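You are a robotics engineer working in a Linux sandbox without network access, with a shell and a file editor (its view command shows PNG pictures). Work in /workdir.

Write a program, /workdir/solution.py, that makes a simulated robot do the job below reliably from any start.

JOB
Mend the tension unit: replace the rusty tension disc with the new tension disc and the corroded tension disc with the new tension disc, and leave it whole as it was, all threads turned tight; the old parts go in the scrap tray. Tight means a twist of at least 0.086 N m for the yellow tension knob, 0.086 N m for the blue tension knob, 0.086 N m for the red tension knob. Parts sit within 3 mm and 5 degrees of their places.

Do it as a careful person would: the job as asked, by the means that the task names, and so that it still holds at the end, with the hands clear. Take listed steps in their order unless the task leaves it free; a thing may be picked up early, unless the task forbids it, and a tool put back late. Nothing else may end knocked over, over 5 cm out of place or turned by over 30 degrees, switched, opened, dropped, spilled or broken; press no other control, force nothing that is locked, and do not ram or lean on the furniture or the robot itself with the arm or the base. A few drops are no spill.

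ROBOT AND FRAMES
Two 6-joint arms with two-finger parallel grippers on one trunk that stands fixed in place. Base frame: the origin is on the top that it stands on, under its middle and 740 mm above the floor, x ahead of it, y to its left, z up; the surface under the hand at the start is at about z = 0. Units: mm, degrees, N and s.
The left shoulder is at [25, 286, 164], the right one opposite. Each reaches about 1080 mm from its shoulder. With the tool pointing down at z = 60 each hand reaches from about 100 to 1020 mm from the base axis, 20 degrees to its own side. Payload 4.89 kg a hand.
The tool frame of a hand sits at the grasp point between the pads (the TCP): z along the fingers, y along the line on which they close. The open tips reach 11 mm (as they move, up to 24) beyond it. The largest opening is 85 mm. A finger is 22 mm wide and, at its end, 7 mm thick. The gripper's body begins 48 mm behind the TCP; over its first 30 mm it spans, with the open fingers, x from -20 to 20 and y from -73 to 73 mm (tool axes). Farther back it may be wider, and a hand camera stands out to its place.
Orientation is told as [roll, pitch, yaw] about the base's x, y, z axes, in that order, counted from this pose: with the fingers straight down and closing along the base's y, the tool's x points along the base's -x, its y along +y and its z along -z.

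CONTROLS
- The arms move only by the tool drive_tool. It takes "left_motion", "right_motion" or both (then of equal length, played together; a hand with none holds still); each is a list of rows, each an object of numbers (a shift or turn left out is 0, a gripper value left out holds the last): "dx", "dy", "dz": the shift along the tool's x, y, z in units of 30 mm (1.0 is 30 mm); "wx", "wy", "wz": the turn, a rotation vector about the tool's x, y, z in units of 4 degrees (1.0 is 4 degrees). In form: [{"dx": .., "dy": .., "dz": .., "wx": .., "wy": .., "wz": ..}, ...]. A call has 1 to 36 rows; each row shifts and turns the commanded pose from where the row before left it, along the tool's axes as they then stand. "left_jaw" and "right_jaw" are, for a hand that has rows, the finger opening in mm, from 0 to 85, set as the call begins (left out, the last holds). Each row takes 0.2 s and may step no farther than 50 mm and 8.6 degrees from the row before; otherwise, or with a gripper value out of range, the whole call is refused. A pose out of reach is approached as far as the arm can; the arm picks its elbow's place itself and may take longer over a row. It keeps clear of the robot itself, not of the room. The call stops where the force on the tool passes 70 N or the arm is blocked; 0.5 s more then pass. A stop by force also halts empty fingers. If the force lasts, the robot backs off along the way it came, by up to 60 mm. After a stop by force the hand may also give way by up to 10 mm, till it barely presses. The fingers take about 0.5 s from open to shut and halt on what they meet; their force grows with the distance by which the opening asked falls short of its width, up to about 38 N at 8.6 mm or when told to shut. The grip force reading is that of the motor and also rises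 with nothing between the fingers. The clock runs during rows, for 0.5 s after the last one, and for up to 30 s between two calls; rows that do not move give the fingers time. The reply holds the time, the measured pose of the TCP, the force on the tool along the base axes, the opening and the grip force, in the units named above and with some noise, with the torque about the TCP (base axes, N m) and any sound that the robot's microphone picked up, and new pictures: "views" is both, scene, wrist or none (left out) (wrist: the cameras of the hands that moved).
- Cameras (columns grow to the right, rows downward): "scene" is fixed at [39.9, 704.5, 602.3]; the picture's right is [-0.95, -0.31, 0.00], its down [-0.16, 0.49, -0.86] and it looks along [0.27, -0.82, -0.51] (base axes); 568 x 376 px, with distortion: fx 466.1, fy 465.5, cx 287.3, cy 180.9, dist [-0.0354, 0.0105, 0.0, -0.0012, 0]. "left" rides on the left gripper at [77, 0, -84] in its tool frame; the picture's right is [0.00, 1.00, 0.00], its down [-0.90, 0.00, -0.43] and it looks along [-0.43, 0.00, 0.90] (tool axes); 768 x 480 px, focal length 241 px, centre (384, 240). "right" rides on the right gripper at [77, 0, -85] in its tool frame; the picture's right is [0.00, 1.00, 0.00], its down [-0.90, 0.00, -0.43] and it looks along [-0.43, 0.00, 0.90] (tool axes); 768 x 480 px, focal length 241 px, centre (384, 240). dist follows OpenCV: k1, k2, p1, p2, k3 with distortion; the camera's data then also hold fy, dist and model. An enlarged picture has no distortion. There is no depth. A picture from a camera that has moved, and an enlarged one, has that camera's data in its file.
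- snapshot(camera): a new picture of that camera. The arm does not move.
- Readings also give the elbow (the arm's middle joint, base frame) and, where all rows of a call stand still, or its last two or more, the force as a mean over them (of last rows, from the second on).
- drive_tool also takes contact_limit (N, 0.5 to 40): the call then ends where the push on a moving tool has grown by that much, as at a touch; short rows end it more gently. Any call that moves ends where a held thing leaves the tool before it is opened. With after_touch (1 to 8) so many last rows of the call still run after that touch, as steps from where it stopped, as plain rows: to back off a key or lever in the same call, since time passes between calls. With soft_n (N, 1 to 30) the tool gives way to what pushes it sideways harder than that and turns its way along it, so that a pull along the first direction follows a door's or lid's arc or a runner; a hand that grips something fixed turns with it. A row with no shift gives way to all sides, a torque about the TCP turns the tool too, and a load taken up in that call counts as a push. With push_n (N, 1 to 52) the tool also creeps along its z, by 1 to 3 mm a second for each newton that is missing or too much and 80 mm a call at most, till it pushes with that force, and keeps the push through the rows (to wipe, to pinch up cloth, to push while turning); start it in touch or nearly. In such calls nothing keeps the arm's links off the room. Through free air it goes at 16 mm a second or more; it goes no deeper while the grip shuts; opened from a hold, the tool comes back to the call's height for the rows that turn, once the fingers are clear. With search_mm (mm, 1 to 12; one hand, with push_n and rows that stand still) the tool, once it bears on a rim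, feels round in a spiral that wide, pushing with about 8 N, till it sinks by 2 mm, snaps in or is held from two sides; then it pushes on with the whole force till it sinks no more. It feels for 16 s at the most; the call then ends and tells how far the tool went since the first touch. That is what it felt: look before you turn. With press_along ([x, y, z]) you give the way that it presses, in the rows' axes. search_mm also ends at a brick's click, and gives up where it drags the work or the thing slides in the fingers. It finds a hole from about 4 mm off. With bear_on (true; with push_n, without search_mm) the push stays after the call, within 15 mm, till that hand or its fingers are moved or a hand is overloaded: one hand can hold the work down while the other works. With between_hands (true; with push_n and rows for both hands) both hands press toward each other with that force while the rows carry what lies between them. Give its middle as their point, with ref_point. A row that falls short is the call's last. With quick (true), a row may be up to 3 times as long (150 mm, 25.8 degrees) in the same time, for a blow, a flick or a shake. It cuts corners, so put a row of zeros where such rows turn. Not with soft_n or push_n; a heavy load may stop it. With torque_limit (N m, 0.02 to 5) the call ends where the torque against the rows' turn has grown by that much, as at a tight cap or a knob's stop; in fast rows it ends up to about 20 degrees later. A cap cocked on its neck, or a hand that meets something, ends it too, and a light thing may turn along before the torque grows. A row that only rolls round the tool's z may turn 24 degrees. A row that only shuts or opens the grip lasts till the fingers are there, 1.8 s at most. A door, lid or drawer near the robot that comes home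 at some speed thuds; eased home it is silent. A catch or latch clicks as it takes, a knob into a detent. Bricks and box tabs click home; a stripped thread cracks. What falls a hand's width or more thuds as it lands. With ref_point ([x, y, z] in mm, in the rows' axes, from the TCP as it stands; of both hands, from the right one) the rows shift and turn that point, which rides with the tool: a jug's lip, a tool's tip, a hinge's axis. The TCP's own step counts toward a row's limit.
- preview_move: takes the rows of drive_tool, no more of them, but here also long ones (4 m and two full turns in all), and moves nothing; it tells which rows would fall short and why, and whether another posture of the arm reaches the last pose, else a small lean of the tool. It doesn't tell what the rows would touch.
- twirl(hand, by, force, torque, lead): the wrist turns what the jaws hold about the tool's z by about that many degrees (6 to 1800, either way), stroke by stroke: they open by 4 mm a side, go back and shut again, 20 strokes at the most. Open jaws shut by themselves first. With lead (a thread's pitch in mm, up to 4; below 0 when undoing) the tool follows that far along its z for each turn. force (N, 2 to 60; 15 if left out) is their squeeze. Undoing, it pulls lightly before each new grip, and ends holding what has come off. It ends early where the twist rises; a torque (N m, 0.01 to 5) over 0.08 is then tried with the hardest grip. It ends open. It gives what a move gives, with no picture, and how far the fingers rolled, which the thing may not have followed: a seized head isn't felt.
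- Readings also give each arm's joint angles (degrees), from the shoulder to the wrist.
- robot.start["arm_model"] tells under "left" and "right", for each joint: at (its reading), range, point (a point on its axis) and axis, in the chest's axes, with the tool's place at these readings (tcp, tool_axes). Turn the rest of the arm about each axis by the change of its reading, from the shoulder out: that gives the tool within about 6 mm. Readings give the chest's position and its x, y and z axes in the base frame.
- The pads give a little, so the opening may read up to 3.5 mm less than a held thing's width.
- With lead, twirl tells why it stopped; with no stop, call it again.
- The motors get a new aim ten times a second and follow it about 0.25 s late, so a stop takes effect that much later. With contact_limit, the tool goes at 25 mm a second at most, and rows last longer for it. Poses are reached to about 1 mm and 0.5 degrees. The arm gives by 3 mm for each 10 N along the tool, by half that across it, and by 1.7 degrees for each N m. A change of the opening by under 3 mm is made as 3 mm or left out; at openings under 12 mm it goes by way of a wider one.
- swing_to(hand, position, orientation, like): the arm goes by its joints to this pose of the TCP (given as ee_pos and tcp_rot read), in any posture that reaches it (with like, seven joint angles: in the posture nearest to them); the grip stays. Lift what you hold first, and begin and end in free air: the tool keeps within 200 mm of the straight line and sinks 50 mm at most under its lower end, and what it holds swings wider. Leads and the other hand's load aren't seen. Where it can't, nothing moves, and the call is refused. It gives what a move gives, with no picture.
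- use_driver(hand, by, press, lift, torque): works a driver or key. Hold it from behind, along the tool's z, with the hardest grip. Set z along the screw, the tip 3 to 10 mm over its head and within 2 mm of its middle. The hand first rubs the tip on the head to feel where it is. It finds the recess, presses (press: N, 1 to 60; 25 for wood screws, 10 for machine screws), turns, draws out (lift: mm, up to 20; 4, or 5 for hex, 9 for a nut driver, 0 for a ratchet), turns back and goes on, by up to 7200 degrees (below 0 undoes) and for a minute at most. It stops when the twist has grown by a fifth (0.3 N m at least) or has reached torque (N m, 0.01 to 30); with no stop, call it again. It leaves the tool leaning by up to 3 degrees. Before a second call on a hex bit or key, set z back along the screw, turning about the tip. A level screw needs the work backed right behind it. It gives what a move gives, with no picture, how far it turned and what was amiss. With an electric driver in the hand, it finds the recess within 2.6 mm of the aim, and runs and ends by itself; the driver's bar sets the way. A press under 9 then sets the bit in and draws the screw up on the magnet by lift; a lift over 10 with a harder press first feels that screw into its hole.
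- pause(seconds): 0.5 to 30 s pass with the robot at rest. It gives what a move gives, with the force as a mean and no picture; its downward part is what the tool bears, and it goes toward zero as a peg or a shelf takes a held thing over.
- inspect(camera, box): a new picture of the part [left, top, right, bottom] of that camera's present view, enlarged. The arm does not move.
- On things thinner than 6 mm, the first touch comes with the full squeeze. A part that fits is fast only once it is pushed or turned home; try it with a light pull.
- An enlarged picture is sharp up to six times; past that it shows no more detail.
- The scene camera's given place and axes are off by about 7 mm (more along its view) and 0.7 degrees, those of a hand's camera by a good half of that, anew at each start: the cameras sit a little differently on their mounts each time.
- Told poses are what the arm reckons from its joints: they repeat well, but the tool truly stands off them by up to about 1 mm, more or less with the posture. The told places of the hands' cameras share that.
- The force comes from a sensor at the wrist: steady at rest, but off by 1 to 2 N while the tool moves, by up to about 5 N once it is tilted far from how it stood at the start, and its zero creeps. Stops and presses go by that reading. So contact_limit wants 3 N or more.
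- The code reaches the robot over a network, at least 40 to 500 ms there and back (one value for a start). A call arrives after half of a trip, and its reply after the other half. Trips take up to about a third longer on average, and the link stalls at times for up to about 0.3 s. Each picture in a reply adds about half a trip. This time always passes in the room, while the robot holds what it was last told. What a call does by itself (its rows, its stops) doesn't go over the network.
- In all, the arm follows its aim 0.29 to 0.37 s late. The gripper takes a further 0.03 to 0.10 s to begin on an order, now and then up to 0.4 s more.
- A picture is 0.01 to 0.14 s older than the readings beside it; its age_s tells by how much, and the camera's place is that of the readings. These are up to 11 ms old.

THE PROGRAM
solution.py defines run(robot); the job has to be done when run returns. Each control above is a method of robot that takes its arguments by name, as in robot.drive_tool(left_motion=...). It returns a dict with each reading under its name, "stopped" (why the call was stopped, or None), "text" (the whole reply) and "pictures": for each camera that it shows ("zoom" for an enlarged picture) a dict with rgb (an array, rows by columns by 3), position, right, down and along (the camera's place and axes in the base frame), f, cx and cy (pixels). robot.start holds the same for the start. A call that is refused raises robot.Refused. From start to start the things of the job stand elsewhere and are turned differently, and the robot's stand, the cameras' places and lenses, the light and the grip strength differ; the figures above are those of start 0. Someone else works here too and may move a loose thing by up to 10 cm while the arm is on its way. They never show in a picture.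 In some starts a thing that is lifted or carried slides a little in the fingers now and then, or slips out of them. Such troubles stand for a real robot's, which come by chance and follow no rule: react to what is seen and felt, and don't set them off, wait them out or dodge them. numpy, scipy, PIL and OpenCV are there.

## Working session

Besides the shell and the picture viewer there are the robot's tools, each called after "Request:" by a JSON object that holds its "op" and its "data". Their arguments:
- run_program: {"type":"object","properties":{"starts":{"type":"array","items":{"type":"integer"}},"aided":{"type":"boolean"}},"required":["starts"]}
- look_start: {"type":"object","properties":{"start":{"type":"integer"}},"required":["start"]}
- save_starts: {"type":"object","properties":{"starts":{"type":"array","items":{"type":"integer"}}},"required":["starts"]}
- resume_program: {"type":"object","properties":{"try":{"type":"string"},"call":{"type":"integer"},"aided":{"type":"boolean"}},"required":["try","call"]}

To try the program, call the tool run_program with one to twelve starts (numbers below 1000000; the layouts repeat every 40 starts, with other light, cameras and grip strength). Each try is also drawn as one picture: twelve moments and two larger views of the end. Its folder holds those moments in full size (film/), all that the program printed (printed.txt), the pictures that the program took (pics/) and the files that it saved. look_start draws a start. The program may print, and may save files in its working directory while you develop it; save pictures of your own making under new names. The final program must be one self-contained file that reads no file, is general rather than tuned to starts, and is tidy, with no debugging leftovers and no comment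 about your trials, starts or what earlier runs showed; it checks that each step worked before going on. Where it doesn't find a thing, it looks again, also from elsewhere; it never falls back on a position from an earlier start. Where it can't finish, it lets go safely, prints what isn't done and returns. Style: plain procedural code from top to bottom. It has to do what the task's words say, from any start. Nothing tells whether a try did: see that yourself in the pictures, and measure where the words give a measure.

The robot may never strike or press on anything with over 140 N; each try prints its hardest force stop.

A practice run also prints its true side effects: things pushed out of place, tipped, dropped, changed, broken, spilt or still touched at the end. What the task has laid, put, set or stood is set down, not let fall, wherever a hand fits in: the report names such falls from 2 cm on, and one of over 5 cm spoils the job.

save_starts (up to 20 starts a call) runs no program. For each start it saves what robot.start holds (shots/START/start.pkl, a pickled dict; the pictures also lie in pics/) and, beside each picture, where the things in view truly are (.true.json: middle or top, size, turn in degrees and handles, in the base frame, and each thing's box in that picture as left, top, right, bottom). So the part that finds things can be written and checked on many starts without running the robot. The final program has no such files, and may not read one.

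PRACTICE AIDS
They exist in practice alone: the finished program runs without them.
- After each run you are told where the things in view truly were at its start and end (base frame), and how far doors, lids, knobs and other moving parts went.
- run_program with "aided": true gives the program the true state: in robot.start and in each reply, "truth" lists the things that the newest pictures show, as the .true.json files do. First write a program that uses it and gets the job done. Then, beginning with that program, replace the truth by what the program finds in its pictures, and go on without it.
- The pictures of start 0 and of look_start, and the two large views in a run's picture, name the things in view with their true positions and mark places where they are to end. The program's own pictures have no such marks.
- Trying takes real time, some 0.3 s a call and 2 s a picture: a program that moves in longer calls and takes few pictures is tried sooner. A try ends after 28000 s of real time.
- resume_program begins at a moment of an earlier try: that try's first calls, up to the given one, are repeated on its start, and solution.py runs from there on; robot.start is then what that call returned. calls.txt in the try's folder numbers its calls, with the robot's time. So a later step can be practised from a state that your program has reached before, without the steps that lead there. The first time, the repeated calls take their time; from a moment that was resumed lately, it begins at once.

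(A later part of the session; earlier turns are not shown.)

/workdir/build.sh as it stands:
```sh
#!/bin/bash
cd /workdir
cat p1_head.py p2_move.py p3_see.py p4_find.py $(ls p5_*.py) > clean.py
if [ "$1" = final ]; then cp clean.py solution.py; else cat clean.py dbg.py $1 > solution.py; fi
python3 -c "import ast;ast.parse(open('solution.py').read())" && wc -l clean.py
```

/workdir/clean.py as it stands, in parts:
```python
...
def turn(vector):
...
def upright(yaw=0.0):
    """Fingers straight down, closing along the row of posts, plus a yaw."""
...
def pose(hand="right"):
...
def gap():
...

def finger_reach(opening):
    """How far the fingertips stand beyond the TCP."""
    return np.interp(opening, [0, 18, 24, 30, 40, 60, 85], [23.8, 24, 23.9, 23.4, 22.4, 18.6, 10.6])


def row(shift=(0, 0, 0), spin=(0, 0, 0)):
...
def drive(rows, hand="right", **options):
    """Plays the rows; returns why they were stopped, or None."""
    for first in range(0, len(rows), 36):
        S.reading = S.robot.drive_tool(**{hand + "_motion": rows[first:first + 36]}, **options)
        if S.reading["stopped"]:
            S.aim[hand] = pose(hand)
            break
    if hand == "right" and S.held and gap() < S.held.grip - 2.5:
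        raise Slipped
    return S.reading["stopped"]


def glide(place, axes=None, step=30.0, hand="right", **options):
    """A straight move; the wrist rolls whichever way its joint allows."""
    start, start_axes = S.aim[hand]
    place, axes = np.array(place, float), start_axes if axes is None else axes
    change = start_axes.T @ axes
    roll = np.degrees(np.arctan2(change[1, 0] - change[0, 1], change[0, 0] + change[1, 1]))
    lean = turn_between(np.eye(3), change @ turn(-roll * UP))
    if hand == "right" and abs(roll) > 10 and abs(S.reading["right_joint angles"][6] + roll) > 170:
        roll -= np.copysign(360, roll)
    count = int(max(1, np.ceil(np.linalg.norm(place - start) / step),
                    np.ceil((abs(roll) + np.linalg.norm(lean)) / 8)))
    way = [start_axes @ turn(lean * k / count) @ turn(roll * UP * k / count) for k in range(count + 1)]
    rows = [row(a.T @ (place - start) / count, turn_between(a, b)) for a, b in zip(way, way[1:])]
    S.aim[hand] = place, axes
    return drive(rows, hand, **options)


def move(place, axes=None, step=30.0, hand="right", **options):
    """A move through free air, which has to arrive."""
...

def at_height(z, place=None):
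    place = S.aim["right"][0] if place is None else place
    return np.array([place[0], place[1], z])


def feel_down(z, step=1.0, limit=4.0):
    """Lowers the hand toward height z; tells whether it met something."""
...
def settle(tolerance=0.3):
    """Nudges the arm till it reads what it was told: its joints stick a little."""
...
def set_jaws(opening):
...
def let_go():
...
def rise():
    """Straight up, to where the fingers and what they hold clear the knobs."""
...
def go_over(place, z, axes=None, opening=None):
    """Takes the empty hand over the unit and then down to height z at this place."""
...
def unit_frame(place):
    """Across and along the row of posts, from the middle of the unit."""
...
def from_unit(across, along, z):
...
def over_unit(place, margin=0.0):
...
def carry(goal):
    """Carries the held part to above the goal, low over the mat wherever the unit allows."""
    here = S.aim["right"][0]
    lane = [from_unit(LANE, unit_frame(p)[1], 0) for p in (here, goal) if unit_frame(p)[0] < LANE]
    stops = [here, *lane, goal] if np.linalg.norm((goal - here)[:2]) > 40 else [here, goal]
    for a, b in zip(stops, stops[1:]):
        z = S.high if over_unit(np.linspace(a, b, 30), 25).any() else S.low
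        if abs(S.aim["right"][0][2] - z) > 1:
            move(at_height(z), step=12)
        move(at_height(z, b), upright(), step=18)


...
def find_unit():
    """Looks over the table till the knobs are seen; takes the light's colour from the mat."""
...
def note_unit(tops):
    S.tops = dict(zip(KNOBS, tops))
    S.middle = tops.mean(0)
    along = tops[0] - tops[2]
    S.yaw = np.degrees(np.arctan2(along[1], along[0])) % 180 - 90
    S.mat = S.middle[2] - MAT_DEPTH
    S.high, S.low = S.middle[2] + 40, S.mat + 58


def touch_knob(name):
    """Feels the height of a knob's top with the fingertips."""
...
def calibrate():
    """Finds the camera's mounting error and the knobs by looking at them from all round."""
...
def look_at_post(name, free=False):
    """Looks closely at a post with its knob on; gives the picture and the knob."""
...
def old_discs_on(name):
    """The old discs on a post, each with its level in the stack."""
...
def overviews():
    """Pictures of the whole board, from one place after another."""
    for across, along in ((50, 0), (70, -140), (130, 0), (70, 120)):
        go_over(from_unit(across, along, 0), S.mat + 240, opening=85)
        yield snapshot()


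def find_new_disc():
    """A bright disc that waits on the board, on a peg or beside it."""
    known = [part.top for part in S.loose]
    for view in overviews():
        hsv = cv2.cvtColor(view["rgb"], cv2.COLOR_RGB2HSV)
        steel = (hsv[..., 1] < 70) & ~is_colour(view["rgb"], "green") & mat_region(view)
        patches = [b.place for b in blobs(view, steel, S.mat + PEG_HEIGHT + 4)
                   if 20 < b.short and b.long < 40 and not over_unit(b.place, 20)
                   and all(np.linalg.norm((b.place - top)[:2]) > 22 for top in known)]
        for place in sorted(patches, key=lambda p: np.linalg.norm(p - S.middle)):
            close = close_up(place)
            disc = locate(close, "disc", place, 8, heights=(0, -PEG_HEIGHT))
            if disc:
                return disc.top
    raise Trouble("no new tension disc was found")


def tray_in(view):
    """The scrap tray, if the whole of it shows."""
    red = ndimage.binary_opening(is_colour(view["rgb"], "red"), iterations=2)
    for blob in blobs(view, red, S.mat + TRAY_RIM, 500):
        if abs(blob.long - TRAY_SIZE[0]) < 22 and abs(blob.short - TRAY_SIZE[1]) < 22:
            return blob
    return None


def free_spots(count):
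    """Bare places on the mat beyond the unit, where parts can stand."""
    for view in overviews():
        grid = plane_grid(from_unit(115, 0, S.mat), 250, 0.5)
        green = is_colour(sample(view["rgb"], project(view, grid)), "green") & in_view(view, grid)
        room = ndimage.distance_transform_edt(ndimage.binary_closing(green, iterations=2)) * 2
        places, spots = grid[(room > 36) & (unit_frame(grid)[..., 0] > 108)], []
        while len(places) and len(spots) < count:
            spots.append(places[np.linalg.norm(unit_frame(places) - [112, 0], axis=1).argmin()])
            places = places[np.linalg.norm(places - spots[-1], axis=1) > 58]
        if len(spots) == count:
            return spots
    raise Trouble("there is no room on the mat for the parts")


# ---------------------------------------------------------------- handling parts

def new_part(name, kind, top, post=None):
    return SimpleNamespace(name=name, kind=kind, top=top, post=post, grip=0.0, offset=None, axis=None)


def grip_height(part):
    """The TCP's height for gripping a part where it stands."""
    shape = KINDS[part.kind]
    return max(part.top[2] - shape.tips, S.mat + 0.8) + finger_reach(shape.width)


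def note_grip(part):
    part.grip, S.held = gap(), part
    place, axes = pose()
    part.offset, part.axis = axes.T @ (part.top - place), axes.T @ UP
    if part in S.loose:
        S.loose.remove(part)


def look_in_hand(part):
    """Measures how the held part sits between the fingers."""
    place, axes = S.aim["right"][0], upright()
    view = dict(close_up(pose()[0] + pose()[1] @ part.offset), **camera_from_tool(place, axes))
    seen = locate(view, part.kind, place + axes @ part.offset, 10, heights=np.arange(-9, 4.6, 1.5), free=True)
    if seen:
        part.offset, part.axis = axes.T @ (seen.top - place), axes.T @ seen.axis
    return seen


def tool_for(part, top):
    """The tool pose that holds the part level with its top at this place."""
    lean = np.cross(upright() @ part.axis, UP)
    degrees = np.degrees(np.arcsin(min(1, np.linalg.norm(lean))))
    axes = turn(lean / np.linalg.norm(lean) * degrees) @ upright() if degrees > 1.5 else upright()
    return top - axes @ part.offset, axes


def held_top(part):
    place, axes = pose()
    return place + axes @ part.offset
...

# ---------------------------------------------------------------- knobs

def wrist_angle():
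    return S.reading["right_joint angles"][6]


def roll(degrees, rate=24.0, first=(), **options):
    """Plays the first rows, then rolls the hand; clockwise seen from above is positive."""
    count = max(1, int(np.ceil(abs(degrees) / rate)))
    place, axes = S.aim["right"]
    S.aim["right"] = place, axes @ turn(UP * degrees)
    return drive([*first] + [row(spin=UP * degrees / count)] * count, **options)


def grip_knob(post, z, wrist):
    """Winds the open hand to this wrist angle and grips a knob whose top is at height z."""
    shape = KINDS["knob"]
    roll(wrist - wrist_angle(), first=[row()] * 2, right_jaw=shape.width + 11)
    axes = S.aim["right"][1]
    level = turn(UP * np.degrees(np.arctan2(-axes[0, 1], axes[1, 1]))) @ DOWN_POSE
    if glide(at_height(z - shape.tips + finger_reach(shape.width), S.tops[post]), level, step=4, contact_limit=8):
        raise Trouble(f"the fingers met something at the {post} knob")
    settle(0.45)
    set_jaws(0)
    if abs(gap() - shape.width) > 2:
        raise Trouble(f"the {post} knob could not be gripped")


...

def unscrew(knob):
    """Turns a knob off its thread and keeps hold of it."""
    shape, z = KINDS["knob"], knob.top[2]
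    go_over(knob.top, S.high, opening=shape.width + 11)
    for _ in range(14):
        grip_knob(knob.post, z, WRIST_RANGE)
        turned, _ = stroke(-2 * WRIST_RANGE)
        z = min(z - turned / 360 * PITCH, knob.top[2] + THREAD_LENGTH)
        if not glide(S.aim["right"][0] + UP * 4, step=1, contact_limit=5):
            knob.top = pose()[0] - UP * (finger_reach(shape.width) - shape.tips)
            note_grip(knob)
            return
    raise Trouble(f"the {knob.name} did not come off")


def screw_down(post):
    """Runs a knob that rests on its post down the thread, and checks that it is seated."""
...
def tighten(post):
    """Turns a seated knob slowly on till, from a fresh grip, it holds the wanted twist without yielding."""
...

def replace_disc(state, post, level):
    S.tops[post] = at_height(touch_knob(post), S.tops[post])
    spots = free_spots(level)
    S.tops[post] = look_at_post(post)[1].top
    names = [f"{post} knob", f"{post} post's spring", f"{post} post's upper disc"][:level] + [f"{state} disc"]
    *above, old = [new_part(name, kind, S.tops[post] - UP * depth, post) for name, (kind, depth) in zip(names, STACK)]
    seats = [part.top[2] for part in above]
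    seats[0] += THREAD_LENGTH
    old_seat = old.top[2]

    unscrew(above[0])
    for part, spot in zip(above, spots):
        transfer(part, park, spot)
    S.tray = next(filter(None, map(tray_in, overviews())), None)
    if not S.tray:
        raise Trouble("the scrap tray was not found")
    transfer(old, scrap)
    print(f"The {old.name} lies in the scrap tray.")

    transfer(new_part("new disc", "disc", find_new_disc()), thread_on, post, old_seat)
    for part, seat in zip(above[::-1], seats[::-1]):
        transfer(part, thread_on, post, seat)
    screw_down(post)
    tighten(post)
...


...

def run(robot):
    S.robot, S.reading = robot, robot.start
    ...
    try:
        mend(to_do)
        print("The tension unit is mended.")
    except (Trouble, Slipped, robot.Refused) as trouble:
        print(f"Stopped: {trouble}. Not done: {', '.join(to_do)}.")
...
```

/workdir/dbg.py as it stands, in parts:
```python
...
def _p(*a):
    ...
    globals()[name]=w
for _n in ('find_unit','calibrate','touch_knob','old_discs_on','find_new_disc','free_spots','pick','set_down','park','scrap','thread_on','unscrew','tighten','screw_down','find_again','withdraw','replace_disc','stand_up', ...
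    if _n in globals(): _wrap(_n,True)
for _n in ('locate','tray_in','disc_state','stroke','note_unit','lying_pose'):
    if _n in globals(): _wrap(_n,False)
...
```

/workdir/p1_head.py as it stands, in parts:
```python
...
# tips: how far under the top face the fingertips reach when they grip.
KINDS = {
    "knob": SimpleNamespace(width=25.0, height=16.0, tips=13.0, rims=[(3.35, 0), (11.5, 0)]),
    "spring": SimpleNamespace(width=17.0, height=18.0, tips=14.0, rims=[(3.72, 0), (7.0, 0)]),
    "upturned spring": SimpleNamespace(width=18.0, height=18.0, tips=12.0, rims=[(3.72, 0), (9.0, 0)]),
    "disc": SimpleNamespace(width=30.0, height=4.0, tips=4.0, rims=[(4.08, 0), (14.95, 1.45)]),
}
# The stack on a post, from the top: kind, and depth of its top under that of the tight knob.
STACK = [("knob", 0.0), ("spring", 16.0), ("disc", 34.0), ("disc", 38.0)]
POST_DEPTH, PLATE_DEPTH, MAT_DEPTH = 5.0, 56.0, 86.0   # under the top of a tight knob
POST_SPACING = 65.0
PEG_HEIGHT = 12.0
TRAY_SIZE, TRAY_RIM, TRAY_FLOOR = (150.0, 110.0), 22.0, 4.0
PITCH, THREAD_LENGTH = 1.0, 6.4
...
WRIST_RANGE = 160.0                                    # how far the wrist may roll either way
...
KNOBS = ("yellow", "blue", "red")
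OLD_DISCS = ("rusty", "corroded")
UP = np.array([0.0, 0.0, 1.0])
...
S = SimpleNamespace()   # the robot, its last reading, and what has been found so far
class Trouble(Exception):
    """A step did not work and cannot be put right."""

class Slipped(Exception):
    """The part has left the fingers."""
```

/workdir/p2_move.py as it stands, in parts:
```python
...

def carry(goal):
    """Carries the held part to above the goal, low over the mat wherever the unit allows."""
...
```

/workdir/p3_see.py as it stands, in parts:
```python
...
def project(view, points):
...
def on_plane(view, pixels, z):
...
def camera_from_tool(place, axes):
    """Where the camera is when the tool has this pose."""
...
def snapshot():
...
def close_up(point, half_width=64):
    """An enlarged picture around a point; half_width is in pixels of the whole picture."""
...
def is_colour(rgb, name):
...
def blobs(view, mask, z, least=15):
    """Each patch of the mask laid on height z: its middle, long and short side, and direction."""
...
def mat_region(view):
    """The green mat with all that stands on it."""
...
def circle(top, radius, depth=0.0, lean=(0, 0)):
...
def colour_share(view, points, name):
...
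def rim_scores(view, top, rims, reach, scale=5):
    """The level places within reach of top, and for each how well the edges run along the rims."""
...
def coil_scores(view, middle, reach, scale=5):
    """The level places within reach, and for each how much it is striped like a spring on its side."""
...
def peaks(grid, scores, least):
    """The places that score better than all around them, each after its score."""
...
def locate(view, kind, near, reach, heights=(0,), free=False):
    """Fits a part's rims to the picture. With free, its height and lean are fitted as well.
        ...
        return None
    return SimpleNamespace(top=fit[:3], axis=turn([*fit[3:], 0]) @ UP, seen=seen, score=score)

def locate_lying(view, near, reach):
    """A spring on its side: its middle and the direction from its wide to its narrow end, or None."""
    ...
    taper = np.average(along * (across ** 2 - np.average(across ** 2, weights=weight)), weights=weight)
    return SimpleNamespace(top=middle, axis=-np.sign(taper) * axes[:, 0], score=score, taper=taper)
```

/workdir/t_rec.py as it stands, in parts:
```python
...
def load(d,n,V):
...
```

View /workdir/v/a.png

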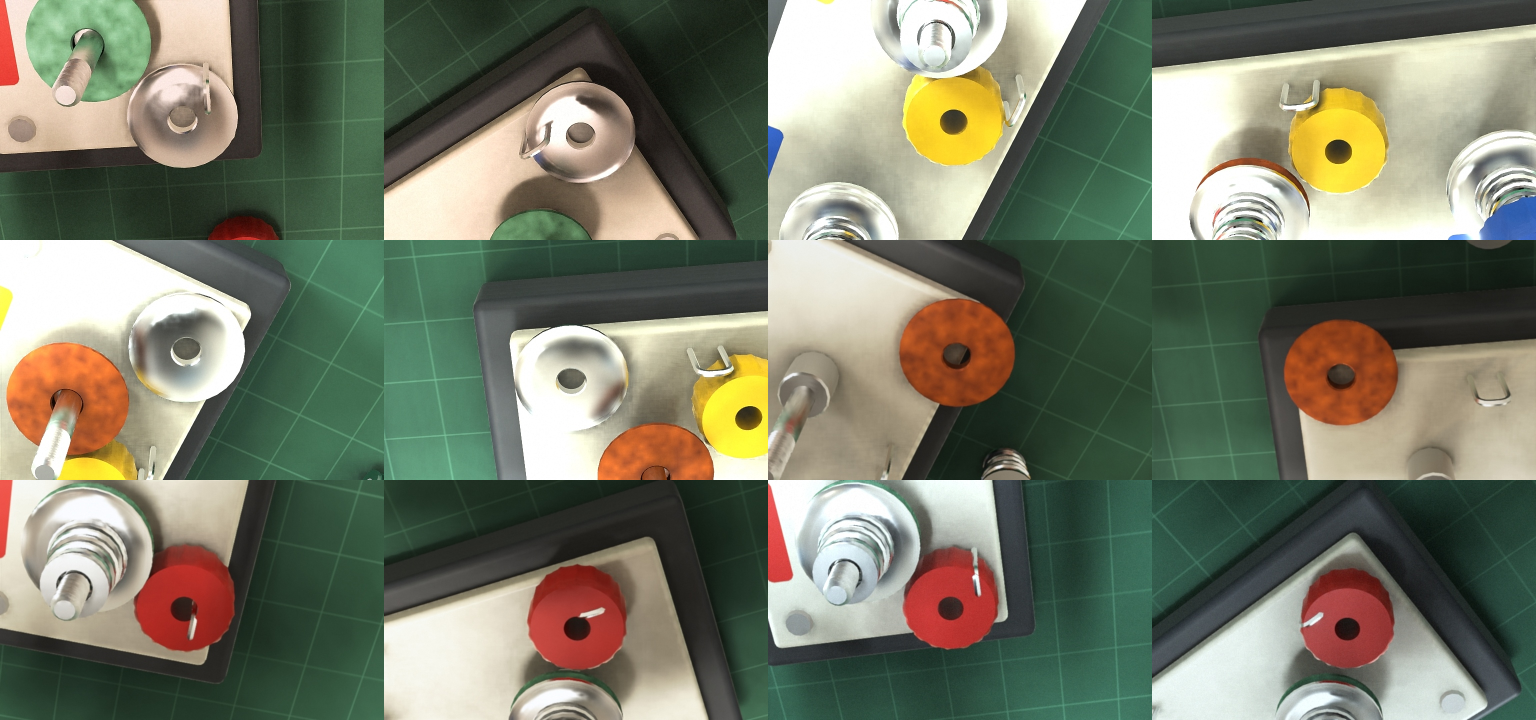

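```bash
cd /workdir; python3 - <<'E'
import re
def sub(s,a,b,n=1):
    assert s.count(a)>=1,a
    return s.replace(a,b) if n==0 else s.replace(a,b,n)
# ---- head
s=open('p1_head.py').read()
a=s.index('KINDS = {'); b=s.index('# The stack')
s=s[:a]+'''KINDS = {
    "knob": SimpleNamespace(width=25.0, height=16.0, tips=13.0, rims=[(3.35, 0), (11.5, 0)]),
    "spring": SimpleNamespace(width=17.0, height=18.0, tips=14.0, rims=[(3.72, 0), (7.0, 0)]),
    "upturned spring": SimpleNamespace(rims=[(3.72, 0), (9.0, 0)]),
    "disc": SimpleNamespace(width=30.0, height=4.0, tips=7.5, rims=[(4.08, 0), (14.95, 1.45)]),
}
UPPER_DISC_TIPS = 4.4                                  # any deeper, and the disc under it is gripped too
'''+s[b:]
s=sub(s,'PEG_HEIGHT = 12.0','UNIT_SIZE, PEG_HEIGHT, BOARD_HEIGHT = (84.0, 204.0), 12.0, 9.0')
s=sub(s,'''class Slipped(Exception):
    """The part has left the fingers."""''','''class Lost(Exception):
    """The part is not where it was: it has slipped, toppled or been moved."""''')
open('p1_head.py','w').write(s)
# ---- move
s=open('p2_move.py').read()
s=sub(s,'''        raise Slipped
''','''        part, S.held = S.held, None
        part.top = held_top(part)
        raise Lost(f"the {part.name} has slipped out of the fingers")
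''')
s=sub(s,'''def finger_reach(opening):''','''def wrist_angle():
    return S.reading["right_joint angles"][6]


def apart(a, b):
    """The level distance between places."""
    return np.linalg.norm(np.subtract(a, b)[..., :2], axis=-1)


def finger_reach(opening):''')
s=sub(s,'abs(S.reading["right_joint angles"][6] + roll) > 170','abs(wrist_angle() + roll) > 175')
s=sub(s,'''def at_height(z''','''def roll(degrees, rate=24.0, first=(), **options):
    """Plays the first rows, then rolls the hand; clockwise seen from above is positive."""
    count = max(1, int(np.ceil(abs(degrees) / rate)))
    place, axes = S.aim["right"]
    S.aim["right"] = place, axes @ turn(UP * degrees)
    return drive([*first] + [row(spin=UP * degrees / count)] * count, **options)


def at_height(z''')
s=sub(s,'np.linalg.norm((goal - here)[:2]) > 40','apart(goal, here) > 40')
open('p2_move.py','w').write(s)
# ---- see
s=open('p3_see.py').read()
s=sub(s,', score=score, taper=taper)',', score=score)')
open('p3_see.py','w').write(s)
# ---- find
s=open('p4_find.py').read()
s=sub(s,'''    S.mat = S.middle[2] - MAT_DEPTH
''','''    S.mat, S.plate = S.middle[2] - MAT_DEPTH, S.middle[2] - PLATE_DEPTH
''')
a=s.index('def find_new_disc'); b=s.index('def tray_in')
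s=s[:a]+'''def find_new_discs():
    """The tops of the bright discs that wait on the board, on pegs or beside them."""
    tops = []
    for view in overviews():
        hsv = cv2.cvtColor(view["rgb"], cv2.COLOR_RGB2HSV)
        steel = (hsv[..., 1] < 70) & ~is_colour(view["rgb"], "green") & mat_region(view)
        for blob in blobs(view, steel, S.mat + PEG_HEIGHT + 4):
            if 20 < blob.short and blob.long < 40 and not over_unit(blob.place, 20):
                disc = locate(close_up(blob.place), "disc", blob.place, 8, heights=(0, -PEG_HEIGHT))
                if disc and all(apart(disc.top, top) > 22 for top in tops):
                    tops.append(disc.top)
        if len(tops) >= len(OLD_DISCS):
            return sorted(tops, key=lambda top: apart(top, S.middle))
    raise Trouble("the new tension discs were not found")


'''+s[b:]
s=sub(s,'''def free_spots(count):''','''def find_tray():
    for view in overviews():
        tray = tray_in(view)
        if tray:
            return tray
    raise Trouble("the scrap tray was not found")


def free_spots(count):''')
s=s.rstrip('\n')+'''


# ---------------------------------------------------------------- finding a lost part

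def locate_fallen(view, kind, near):
    """A part in a picture, whichever way up it has come to rest."""
    heights = np.arange(-8, 9, 4)
    seen = locate(view, kind, near, 10, heights, free=True)
    if kind == "spring":
        upturned = locate(view, "upturned spring", near, 10, heights, free=True)
        if upturned and upturned.score > max(0.6, seen.score if seen else 0):
            upturned.axis = -upturned.axis
            return upturned
        return seen or locate_lying(view, near - UP * 6, 10)
    return seen


def meeting_point(sights):
    """Where the lines of sight meet, each given by two points, and by how much they miss."""
    flats = [np.eye(3) - np.outer(b - a, b - a) / np.sum((b - a) ** 2) for a, b in sights]
    point = np.linalg.solve(sum(flats), sum(flat @ a for flat, (a, _) in zip(flats, sights)))
    return point, max(np.linalg.norm(flat @ (point - a)) for flat, (a, _) in zip(flats, sights))


def pinpoint(kind, near):
    """Looks at a place from three sides; gives the part that two looks agree on, or None."""
    go_over(near, S.high, opening=85)
    earlier = []
    for wrist in (0, 120, -120):
        roll(wrist - wrist_angle())
        view = close_up(near)
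        seen = locate_fallen(view, kind, near)
        for camera, other in earlier if seen else []:
            top, miss = meeting_point([(camera, other.top), (view["place"], seen.top)])
            lying = abs(seen.axis[2]) < 0.3
            if miss < (2.5 if lying else 0.8) and seen.axis @ other.axis > 0.95 and abs(top[2] - near[2]) < 16:
                top[2] = near[2] if lying else top[2]
                return SimpleNamespace(top=top, axis=(seen.axis + other.axis) / np.linalg.norm(seen.axis + other.axis))
        earlier += [(view["place"], seen)] if seen else []
    return None


def places_like(part, middle, reach, half_width):
    """Takes a picture; gives the places in it that look most like the part and hold no other."""
    view, height = close_up(middle, half_width), KINDS[part.kind].height
    others = [other.top for other in S.loose] + [top - UP * depth for top in S.tops.values() for depth in range(0, 44, 6)]
    found = []
    for floor in (S.mat, S.mat + PEG_HEIGHT, S.plate):
        level = at_height(floor + height, middle)
        maps = [rim_scores(view, level, shape.rims, reach, 2.5) for kind, shape in KINDS.items() if part.kind in kind]
        if part.kind == "spring" and floor != S.mat + PEG_HEIGHT:
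            grid, scores = coil_scores(view, level - UP * 6, reach, 2.5)
            maps.append((grid + UP * 6, scores + 0.15))
        hidden = on_plane(view, project(view, others), level[2])
        found += [(score, place) for grid, scores in maps for score, place in peaks(grid, scores, 0.4)
                  if apart(place, hidden).min() > 9 and (floor < S.plate or over_unit(place, 15))]
    places = []
    for _, place in sorted(found, key=lambda peak: -peak[0]):
        if all(np.linalg.norm(project(view, place) - project(view, other)) > 15 for other in places):
            places.append(place)
    return places[:3]


def likely_places(part):
    """Where a lost part may be: on its post, near where it was last, anywhere on the board."""
    last = at_height(S.mat, part.top)
    if apart(last, part.home) < 12:
        yield part.home
    go_over(last, S.high + 40, opening=85)
    yield from places_like(part, last, 120, 128)
    for _ in overviews():
        yield from places_like(part, at_height(S.mat), 220, 160)
    yield part.home


def find_again(part):
    """Searches till a lost part is seen at a place that no other part takes."""
    for near in likely_places(part):
        seen = pinpoint(part.kind, near)
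        if not seen or any(np.linalg.norm(seen.top - other.top) < 3.5 for other in S.loose):
            continue
        if apart(seen.top, part.home) < 4 and abs(seen.top[2] - part.home[2]) < 2:
            seen.top, seen.axis = part.home, UP
        elif any(apart(seen.top, top) < 4 and seen.top[2] < part.home[2] + 2 for top in S.tops.values()):
            continue
        part.top, part.axis, part.just_seen = seen.top, seen.axis, True
        return
    raise Trouble(f"the {part.name} was not found again")

'''
open('p4_find.py','w').write(s)

# ---- job
s=open('p5_job.py').read()
a=s.index('# ---------------------------------------------------------------- knobs')
top='''
# ---------------------------------------------------------------- handling parts

def new_part(name, kind, top, home):
    """home: its top when it rests on its post. offset and held_axis: its top and axis in the tool's frame."""
    return SimpleNamespace(name=name, kind=kind, top=top, home=home, axis=UP, tips=KINDS[kind].tips,
                           just_seen=False, grip=0.0, offset=None, held_axis=None)


def held_top(part):
    place, axes = pose()
    return place + axes @ part.offset


def note_grip(part):
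    part.grip, S.held = gap(), part
    place, axes = pose()
    part.offset, part.held_axis = axes.T @ (part.top - place), axes.T @ part.axis


def grip_height(part):
    """The TCP's height for gripping a part, with the fingertips just clear of what it stands on."""
    shape = KINDS[part.kind]
    floors = [z for z in (S.mat, S.mat + TRAY_FLOOR, S.plate) if z < part.top[2] - shape.height + 2]
    floor = max(floors, default=S.mat - BOARD_HEIGHT)
    return max(part.top[2] - part.tips, floor + 0.7) + finger_reach(shape.width)


def outline(middle, size, angle):
    """Points along the edge of a rectangle."""
    sides = [(a, b) for a in np.linspace(-0.5, 0.5, 41) for b in (-0.5, 0.5)]
    corners = np.array(sides + [side[::-1] for side in sides]) * size
    return middle + np.column_stack([corners, np.zeros(len(corners))]) @ turn(UP * angle).T


def roomiest_roll(part, z, blocked):
    """How far to roll the hand so that fingers and camera have room around a part."""
    things = [circle(top - UP * depth, radius) for top in S.tops.values() if apart(top, part.top) > 5
              for radius, depth in ((12.5, 0), (15, 34))]
    things += [circle(other.top, KINDS[other.kind].width / 2) for other in S.loose]
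    things += [outline(at_height(S.plate - 1, S.middle), UNIT_SIZE, S.yaw), outline(S.tray.place, TRAY_SIZE, S.tray.angle)]
    things = np.concatenate(things)
    half = KINDS[part.kind].width / 2 + 5.5
    hand = np.array([(x, side * (half + y), depth) for x in (-12, 0, 12) for side in (-1, 1)
                     for y, depth in ((0, 23), (8, 23), (15, -2), (32, -25), (45, -55))]
                    + [(77 + x, y, -62) for x in (-20, 20) for y in (-20, 20)])

    def merit(degrees):
        axes = S.aim["right"][1] @ turn(UP * degrees)
        points = at_height(z, part.top) + hand @ axes.T
        room = np.where(things[:, 2] > points[:, 2:], apart(points[:, None], things), 9).min()
        lean = part.axis @ axes
        tried = any(abs((degrees - other + 90) % 180 - 90) < 35 for other in blocked)
        return min(room, 9) - 8 * abs(lean[1]) + 2 * lean[0] - abs(degrees) / 200 - 20 * tried

    return max((d for d in range(-320, 321, 10) if abs(wrist_angle() + d) < WRIST_RANGE), key=merit)


def pick(part):
    """Looks at a part, grips it and checks the grip."""
    shape, z, blocked = KINDS[part.kind], grip_height(part), []
    S.loose = [other for other in S.loose if other is not part]
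    at_home, just_seen, part.just_seen = np.allclose(part.top, part.home), part.just_seen, False
    for _ in range(4):
        go_over(part.top, S.high, opening=shape.width + 11)
        blocked.append(0 if at_home else roomiest_roll(part, z, blocked))
        roll(blocked[-1])
        if feel_down(part.top[2] + 38, step=5, limit=8):
            continue
        if not at_home and not just_seen:
            seen = locate(close_up(part.top), part.kind, part.top, 10)
            if not seen:
                raise Lost(f"the {part.name} is not where it was")
            part.top = seen.top
            move(at_height(S.aim["right"][0][2], part.top))
        settle(0.5)
        if feel_down(z, step=3, limit=8) and pose()[0][2] > z + 1.5:
            continue
        settle(0.4)
        set_jaws(shape.width - 9)
        if abs(gap() - shape.width) < 2:
            note_grip(part)
            draw_clear(part)
            return
        set_jaws(shape.width + 11)
        break
    raise Lost(f"the {part.name} could not be gripped")


def draw_clear(part):
    """Draws a part that lies on the plate out from under the discs on a post."""
    for top in S.tops.values():
        distance = apart(part.top, top)
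        if 15 < distance < 35:
            move(S.aim["right"][0] + UP * 3, step=3)
            move(S.aim["right"][0] + at_height(0, part.top - top) * (36 / distance - 1), step=3)


def look_in_hand(part):
    """Measures how the held part sits between the fingers; tells whether it is seen and about level."""
    place, axes = S.aim["right"][0], upright()
    view = dict(close_up(held_top(part)), **camera_from_tool(place, axes))
    seen = locate(view, part.kind, place + axes @ part.offset, 10, heights=np.arange(-9, 4.6, 1.5), free=True)
    if seen and seen.axis[2] > 0.96:
        part.offset, part.held_axis = axes.T @ (seen.top - place), axes.T @ seen.axis
        return True
    return False


def tool_for(part, top):
    """The tool pose that holds the part level with its top at this place."""
    lean = np.cross(upright() @ part.held_axis, UP)
    degrees = np.degrees(np.arcsin(min(1, np.linalg.norm(lean))))
    axes = turn(lean / np.linalg.norm(lean) * degrees) @ upright() if 1.5 < degrees < 16 else upright()
    return top - axes @ part.offset, axes


def set_down(part, spot):
    """Lowers the held part onto a level spot and lets go; False if something is in the way."""
    shape = KINDS[part.kind]
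    slack = 3.5 if look_in_hand(part) else 16
    place, axes = tool_for(part, spot + UP * shape.height)
    z = max(place[2], spot[2] + finger_reach(gap()))
    move(at_height(S.aim["right"][0][2], place), axes)
    if feel_down(z + slack + 2.5, step=4, limit=6) or (feel_down(z - 6) and pose()[0][2] > z + slack):
        move(at_height(S.low), step=12)
        return False
    part.top, part.axis = at_height(spot[2] + shape.height, held_top(part)), UP
    let_go()
    move(at_height(part.top[2] + 38), step=10)
    seen = locate(close_up(part.top), part.kind, part.top, 10)
    if not seen:
        raise Lost(f"the {part.name} is not where it was put")
    part.top = seen.top
    S.loose.append(part)
    return True


def vacant_spots():
    return [spot for spot in S.spots if all(apart(spot, other.top) > 40 for other in S.loose)]


def park(part):
    """Stands the held part on the mat."""
    for spot in vacant_spots():
        carry(spot)
        if set_down(part, spot):
            return
    raise Trouble(f"the {part.name} could not be set down")


def tip_over(part):
    """Puts a spring that is held lying or upside down on the mat aslant, so that it topples toward its foot."""
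    spot = next(iter(vacant_spots()), S.spots[-1])
    carry(spot)
    slant = 57 if part.held_axis[0] + part.held_axis[2] > 0.7 else 0
    axes = upright(-90) @ turn([0, slant, 0])
    move(at_height(S.low, spot - axes @ UP * 20), axes)
    feel_down(S.mat + 10, step=1.5)
    part.top = spot
    let_go()


def scrap(part):
    """Lays the held disc on a bare part of the tray's floor."""
    for _ in range(4):
        carry(S.tray.place + turn(UP * S.yaw) @ [20, 0, 0])
        view = snapshot()
        tray = tray_in(view)
        if not tray:
            S.tray = find_tray()
            continue
        S.tray = tray
        floor, away = at_height(S.mat + TRAY_FLOOR, tray.place), turn(UP * tray.angle) @ [1, 0, 0]
        spots = [floor + away * np.sign(away @ floor) * distance for distance in (34, -4)]
        spot = next((p for p in spots if colour_share(view, circle(p, 10), "red") > 0.8), spots[1])
        carry(spot)
        if set_down(part, spot):
            return
    raise Trouble(f"the {part.name} could not be laid in the scrap tray")


def thread_on(part):
    """Lowers the held part over its post till it rests there, and lets go."""
    shape, seat = KINDS[part.kind], part.home[2]
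    tip = at_height(S.middle[2] - POST_DEPTH, part.home)
    for attempt in range(5):
        carry(tip)
        if not look_in_hand(part) and attempt < 2:
            park(part)
            pick(part)
            continue
        move(*tool_for(part, tip + UP * (shape.height + 5)), step=10)
        settle(0.25)
        home = S.aim["right"][0][2] - (tip[2] + shape.height + 5 - seat)
        if not feel_down(max(home - 3, S.aim["right"][0][2] - 10)):
            if not (feel_down(min(home + 3, S.aim["right"][0][2]), step=2.5) or feel_down(home - 3)):
                continue
        if held_top(part)[2] > seat + 2:
            drive([row()] * 3, push_n=4, search_mm=4, press_along=(pose()[1].T @ -UP).tolist())
            S.aim["right"] = pose()
        if abs(held_top(part)[2] - seat) < 2:
            part.top, part.axis = part.home, UP
            let_go()
            return
    raise Trouble(f"the {part.name} would not go onto its post")


def transfer(part, deliver):
    """Takes a part and delivers it; one that is lost on the way is found and taken again."""
    for _ in range(12):
        try:
            if S.held is not part:
                pick(part)
            if part.axis[2] > 0.7:
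                deliver(part)
                return
            tip_over(part)
        except Lost as lost:
            print(f"Looking again: {lost}.")
        find_again(part)
    raise Trouble(f"the {part.name} was lost again and again")


'''
s=top+s[a:]
a=s.index('def wrist_angle'); b=s.index('def grip_knob')
s=s[:a]+s[b:]
s=sub(s,'def unscrew(knob):','def unscrew(knob, post):')
s=sub(s,'grip_knob(knob.post,','grip_knob(post,')
a=s.index('def replace_disc'); b=s.index('def run(')
s=s[:a]+'''def survey():
    """Finds the unit, its old discs, the new discs and the tray; begins anew if something is not seen."""
    for attempts_left in (2, 1, 0):
        try:
            note_unit(find_unit())
            calibrate()
            old = {state: where for post in KNOBS for state, where in old_discs_on(post).items()}
            if len(old) < len(OLD_DISCS):
                raise Trouble("the old discs were not both found on the unit")
            S.tray = find_tray()
            return old, [new_part("new disc", "disc", top, None) for top in find_new_discs()]
        except Trouble:
            if not attempts_left:
                raise
            rise()


def replace_disc(state, post, level, new):
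    S.tops[post] = at_height(touch_knob(post), S.tops[post])
    S.spots = free_spots(level + 1)
    S.tops[post] = look_at_post(post)[1].top
    names = [f"{post} knob", f"{post} post's spring", f"{post} post's upper disc"][:level] + [f"{state} disc"]
    *above, old = stack = [new_part(name, kind, S.tops[post] - UP * depth, S.tops[post] - UP * depth)
                           for name, (kind, depth) in zip(names, STACK)]
    knob, upper_disc = stack[0], stack[2]
    knob.home, new.home = knob.top + UP * THREAD_LENGTH, old.home
    upper_disc.tips = UPPER_DISC_TIPS
    new.tips = old.tips

    unscrew(knob, post)
    for part in above:
        transfer(part, park)
    transfer(old, scrap)
    print(f"The {old.name} lies in the scrap tray.")
    for part in [new] + above[::-1]:
        transfer(part, thread_on)
    screw_down(post)
    tighten(post)
    if state in old_discs_on(post):
        raise Trouble(f"the {post} post still shows a {state} disc")


def mend(to_do):
    move([220, 170, 680], hand="left", step=45)
    old, new_discs = survey()
    S.loose = list(new_discs)
    for state, new in zip(OLD_DISCS, new_discs):
        replace_disc(state, *old[state], new)
        to_do.remove(f"replacing the {state} disc")
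    for post in KNOBS:
        if post not in [name for name, _ in old.values()]:
            tighten(post)
    to_do.clear()


def withdraw():
    """Sets down whatever is still held and takes the hand clear."""
    S.aim["right"], held, S.held = pose(), S.held, None
    if held:
        feel_down(S.mat + 15, step=2)
    if gap() < 35:
        let_go()
    glide(at_height(max(250, S.aim["right"][0][2])), step=15)


'''+s[b:]
s=sub(s,'(Trouble, Slipped, robot.Refused)','(Trouble, Lost, robot.Refused)')
open('p5_job.py','w').write(s)
s=open('dbg.py').read()
s=sub(s,"'find_new_disc',","'find_new_discs','survey','tip_over','pinpoint','places_like','find_tray',")
s=sub(s,"'lying_pose'","'locate_lying','roomiest_roll'")
open('dbg.py','w').write(s)
E
./build.sh; python3 -m pyflakes clean.py 2>&1 | head; awk 'length>120' clean.py | wc -l; grep -n "Slipped\|\.post\b" clean.py
```

```text
1069 clean.py
python3.13: No module named pyflakes
2
```

```bash
cd /workdir; python3 - <<'E'
s=open('p4_find.py').read()
s=s.replace("S.mat + 240, opening=85)","S.mat + 240, opening=None if S.held else 85)")
s=s.replace('''    others = [other.top for other in S.loose] + [top - UP * depth for top in S.tops.values() for depth in range(0, 44, 6)]
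''','''    others = [other.top for other in S.loose]
    others += [top - UP * depth for top in S.tops.values() for depth in range(0, 44, 6)]
''')
open('p4_find.py','w').write(s)
s=open('p5_job.py').read()
s=s.replace('''    things += [outline(at_height(S.plate - 1, S.middle), UNIT_SIZE, S.yaw), outline(S.tray.place, TRAY_SIZE, S.tray.angle)]
    things = np.concatenate(things)
''','''    things = np.concatenate(things + [outline(at_height(S.plate - 1, S.middle), UNIT_SIZE, S.yaw),
                                      outline(S.tray.place, TRAY_SIZE, S.tray.angle)])
''')
open('p5_job.py','w').write(s)
E
cat > x5.py <<'E'

# forced drops
_D=SimpleNamespace(rows=None,rng=None)
_drive=drive; _transfer=transfer
def drive(rows, hand="right", **options):
    if hand=='right' and S.held and _D.rows is not None and not options:
        if _D.rows>=len(rows): _D.rows-=len(rows)
        else:
            k,part,_D.rows=_D.rows,S.held,None
            if k: _drive(rows[:k])
            _p('FORCED DROP',part.name,unit_frame(pose()[0]).round(),pose()[0][2])
            S.reading=S.robot.drive_tool(right_motion=rows[k:k+2]+[row()],right_jaw=part.grip+7)
            S.aim['right']=pose()
            return _drive([row()]*2,right_jaw=KINDS[part.kind].width-9)
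    return _drive(rows,hand,**options)
def transfer(part,deliver):
    if _D.rng is None: _D.rng=np.random.default_rng(int(abs(S.robot.start['right_ee_pos'][0])*1000))
    _D.rows=int(_D.rng.integers(1,17)) if _D.rng.random()<(0.7 if part.kind=='spring' else 0.3) else None
    _transfer(part,deliver)
    _D.rows=None
E
./build.sh x5.py; python3 - <<'E'
import ast,builtins
src=open('/workdir/clean.py').read(); t=ast.parse(src)
defined={n.name for n in ast.walk(t) if isinstance(n,(ast.FunctionDef,ast.ClassDef))}|{n.id for n in ast.walk(t) if isinstance(n,ast.Name) and isinstance(n.ctx,ast.Store)}|{a.arg for n in ast.walk(t) if isinstance(n,ast.arguments) for a in n.args+[x for x in (n.kwarg,n.vararg) if x]}|{(a.asname or a.name) for n in ast.walk(t) if isinstance(n,(ast.Import,ast.ImportFrom)) for a in n.names}|{n.name for n in ast.walk(t) if isinstance(n,ast.ExceptHandler)}
used={n.id for n in ast.walk(t) if isinstance(n,ast.Name) and isinstance(n.ctx,ast.Load)}
print('undefined',used-defined-set(dir(builtins))); print('unused',defined-used-{None})
E
cat > t_off.py <<'E'
# offline smoke test of the search code on recorded pictures
from t_rec import *
import t_rec as T
d='runs/019_start1'; V=pickle.load(open(d+'/views.pkl','rb')); C=pickle.load(open(d+'/cases.pkl','rb'))
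for c in C:
    for k,v in c['S'].items(): setattr(S,k,v)
    S.plate=S.mat+30; S.loose=[]
    part=new_part(c['name'],c['kind'],np.array(c['truth'][0]['centre']),None)
    T.close_up=lambda *a: load(d,c['after'][0],V)
    import time; t=time.time()
    print(c['name'],part.top,[p.round().tolist() for p in places_like(part,from_unit(50,0,9),220,160)],round(time.time()-t,1),end=' ')
    S.tray=SimpleNamespace(place=from_unit(20,215,31),angle=0); S.aim={'right':(part.top,upright())}; S.reading={'right_joint angles':[0]*6+[40]}
    part.top=part.top+UP*KINDS[part.kind].height/2
    print(roomiest_roll(part,grip_height(part),[]))
E
python3 t_off.py
```

```text
1070 clean.py
undefined set()
unused {'run', '_'}
yellow tension knob [426.  38.  17.] [[421.0, 35.0, 37.0], [417.0, -204.0, 37.0], [589.0, -59.0, 37.0]] 1.3 0
tension spring [347.  32.  48.] [[569.0, -124.0, 27.0], [570.0, -59.0, 27.0], [578.0, -179.0, 27.0]] 3.7 -10
tension disc [382.  45.  11.] [[420.0, -210.0, 25.0], [381.0, 46.0, 13.0], [431.0, 41.0, 13.0]] 1.2 0
rusty tension disc [338.  94.  11.] [[420.0, -210.0, 25.0], [382.0, 45.0, 13.0], [431.0, 41.0, 13.0]] 1.4 -80
red tension knob [ 355. -191.   17.] [[421.0, 36.0, 37.0], [371.0, 35.0, 55.0], [354.0, -186.0, 37.0]] 1.2 0
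tension spring [391. -66.  17.] [[569.0, -147.0, 27.0], [569.0, -80.0, 27.0], [578.0, -179.0, 27.0]] 3.7 0
tension disc [ 340. -131.   41.] [[420.0, -210.0, 25.0], [381.0, 45.0, 13.0], [338.0, 94.0, 13.0]] 1.3 50
corroded tension disc [ 423. -128.   11.] [[421.0, -210.0, 25.0], [382.0, 45.0, 13.0], [431.0, 41.0, 13.0]] 1.2 0
```

```bash
cd /workdir; python3 - <<'E'
s=open('p4_find.py').read()
a='''                  if apart(place, hidden).min() > 9 and (floor < S.plate or over_unit(place, 15))]'''
assert a in s
s=s.replace(a,'''                  if apart(place, hidden).min() > 9 and (on_board(place) if floor < S.plate else over_unit(place, 15))]''')
open('p4_find.py','w').write(s)
s=open('p2_move.py').read()
s=s.replace('''def carry(goal):''','''def on_board(place):
    return np.all(np.abs(unit_frame(place) - [30, 0]) < [145, 330])


def carry(goal):''')
open('p2_move.py','w').write(s)
E
./build.sh x5.py
```

```text
1074 clean.py
```

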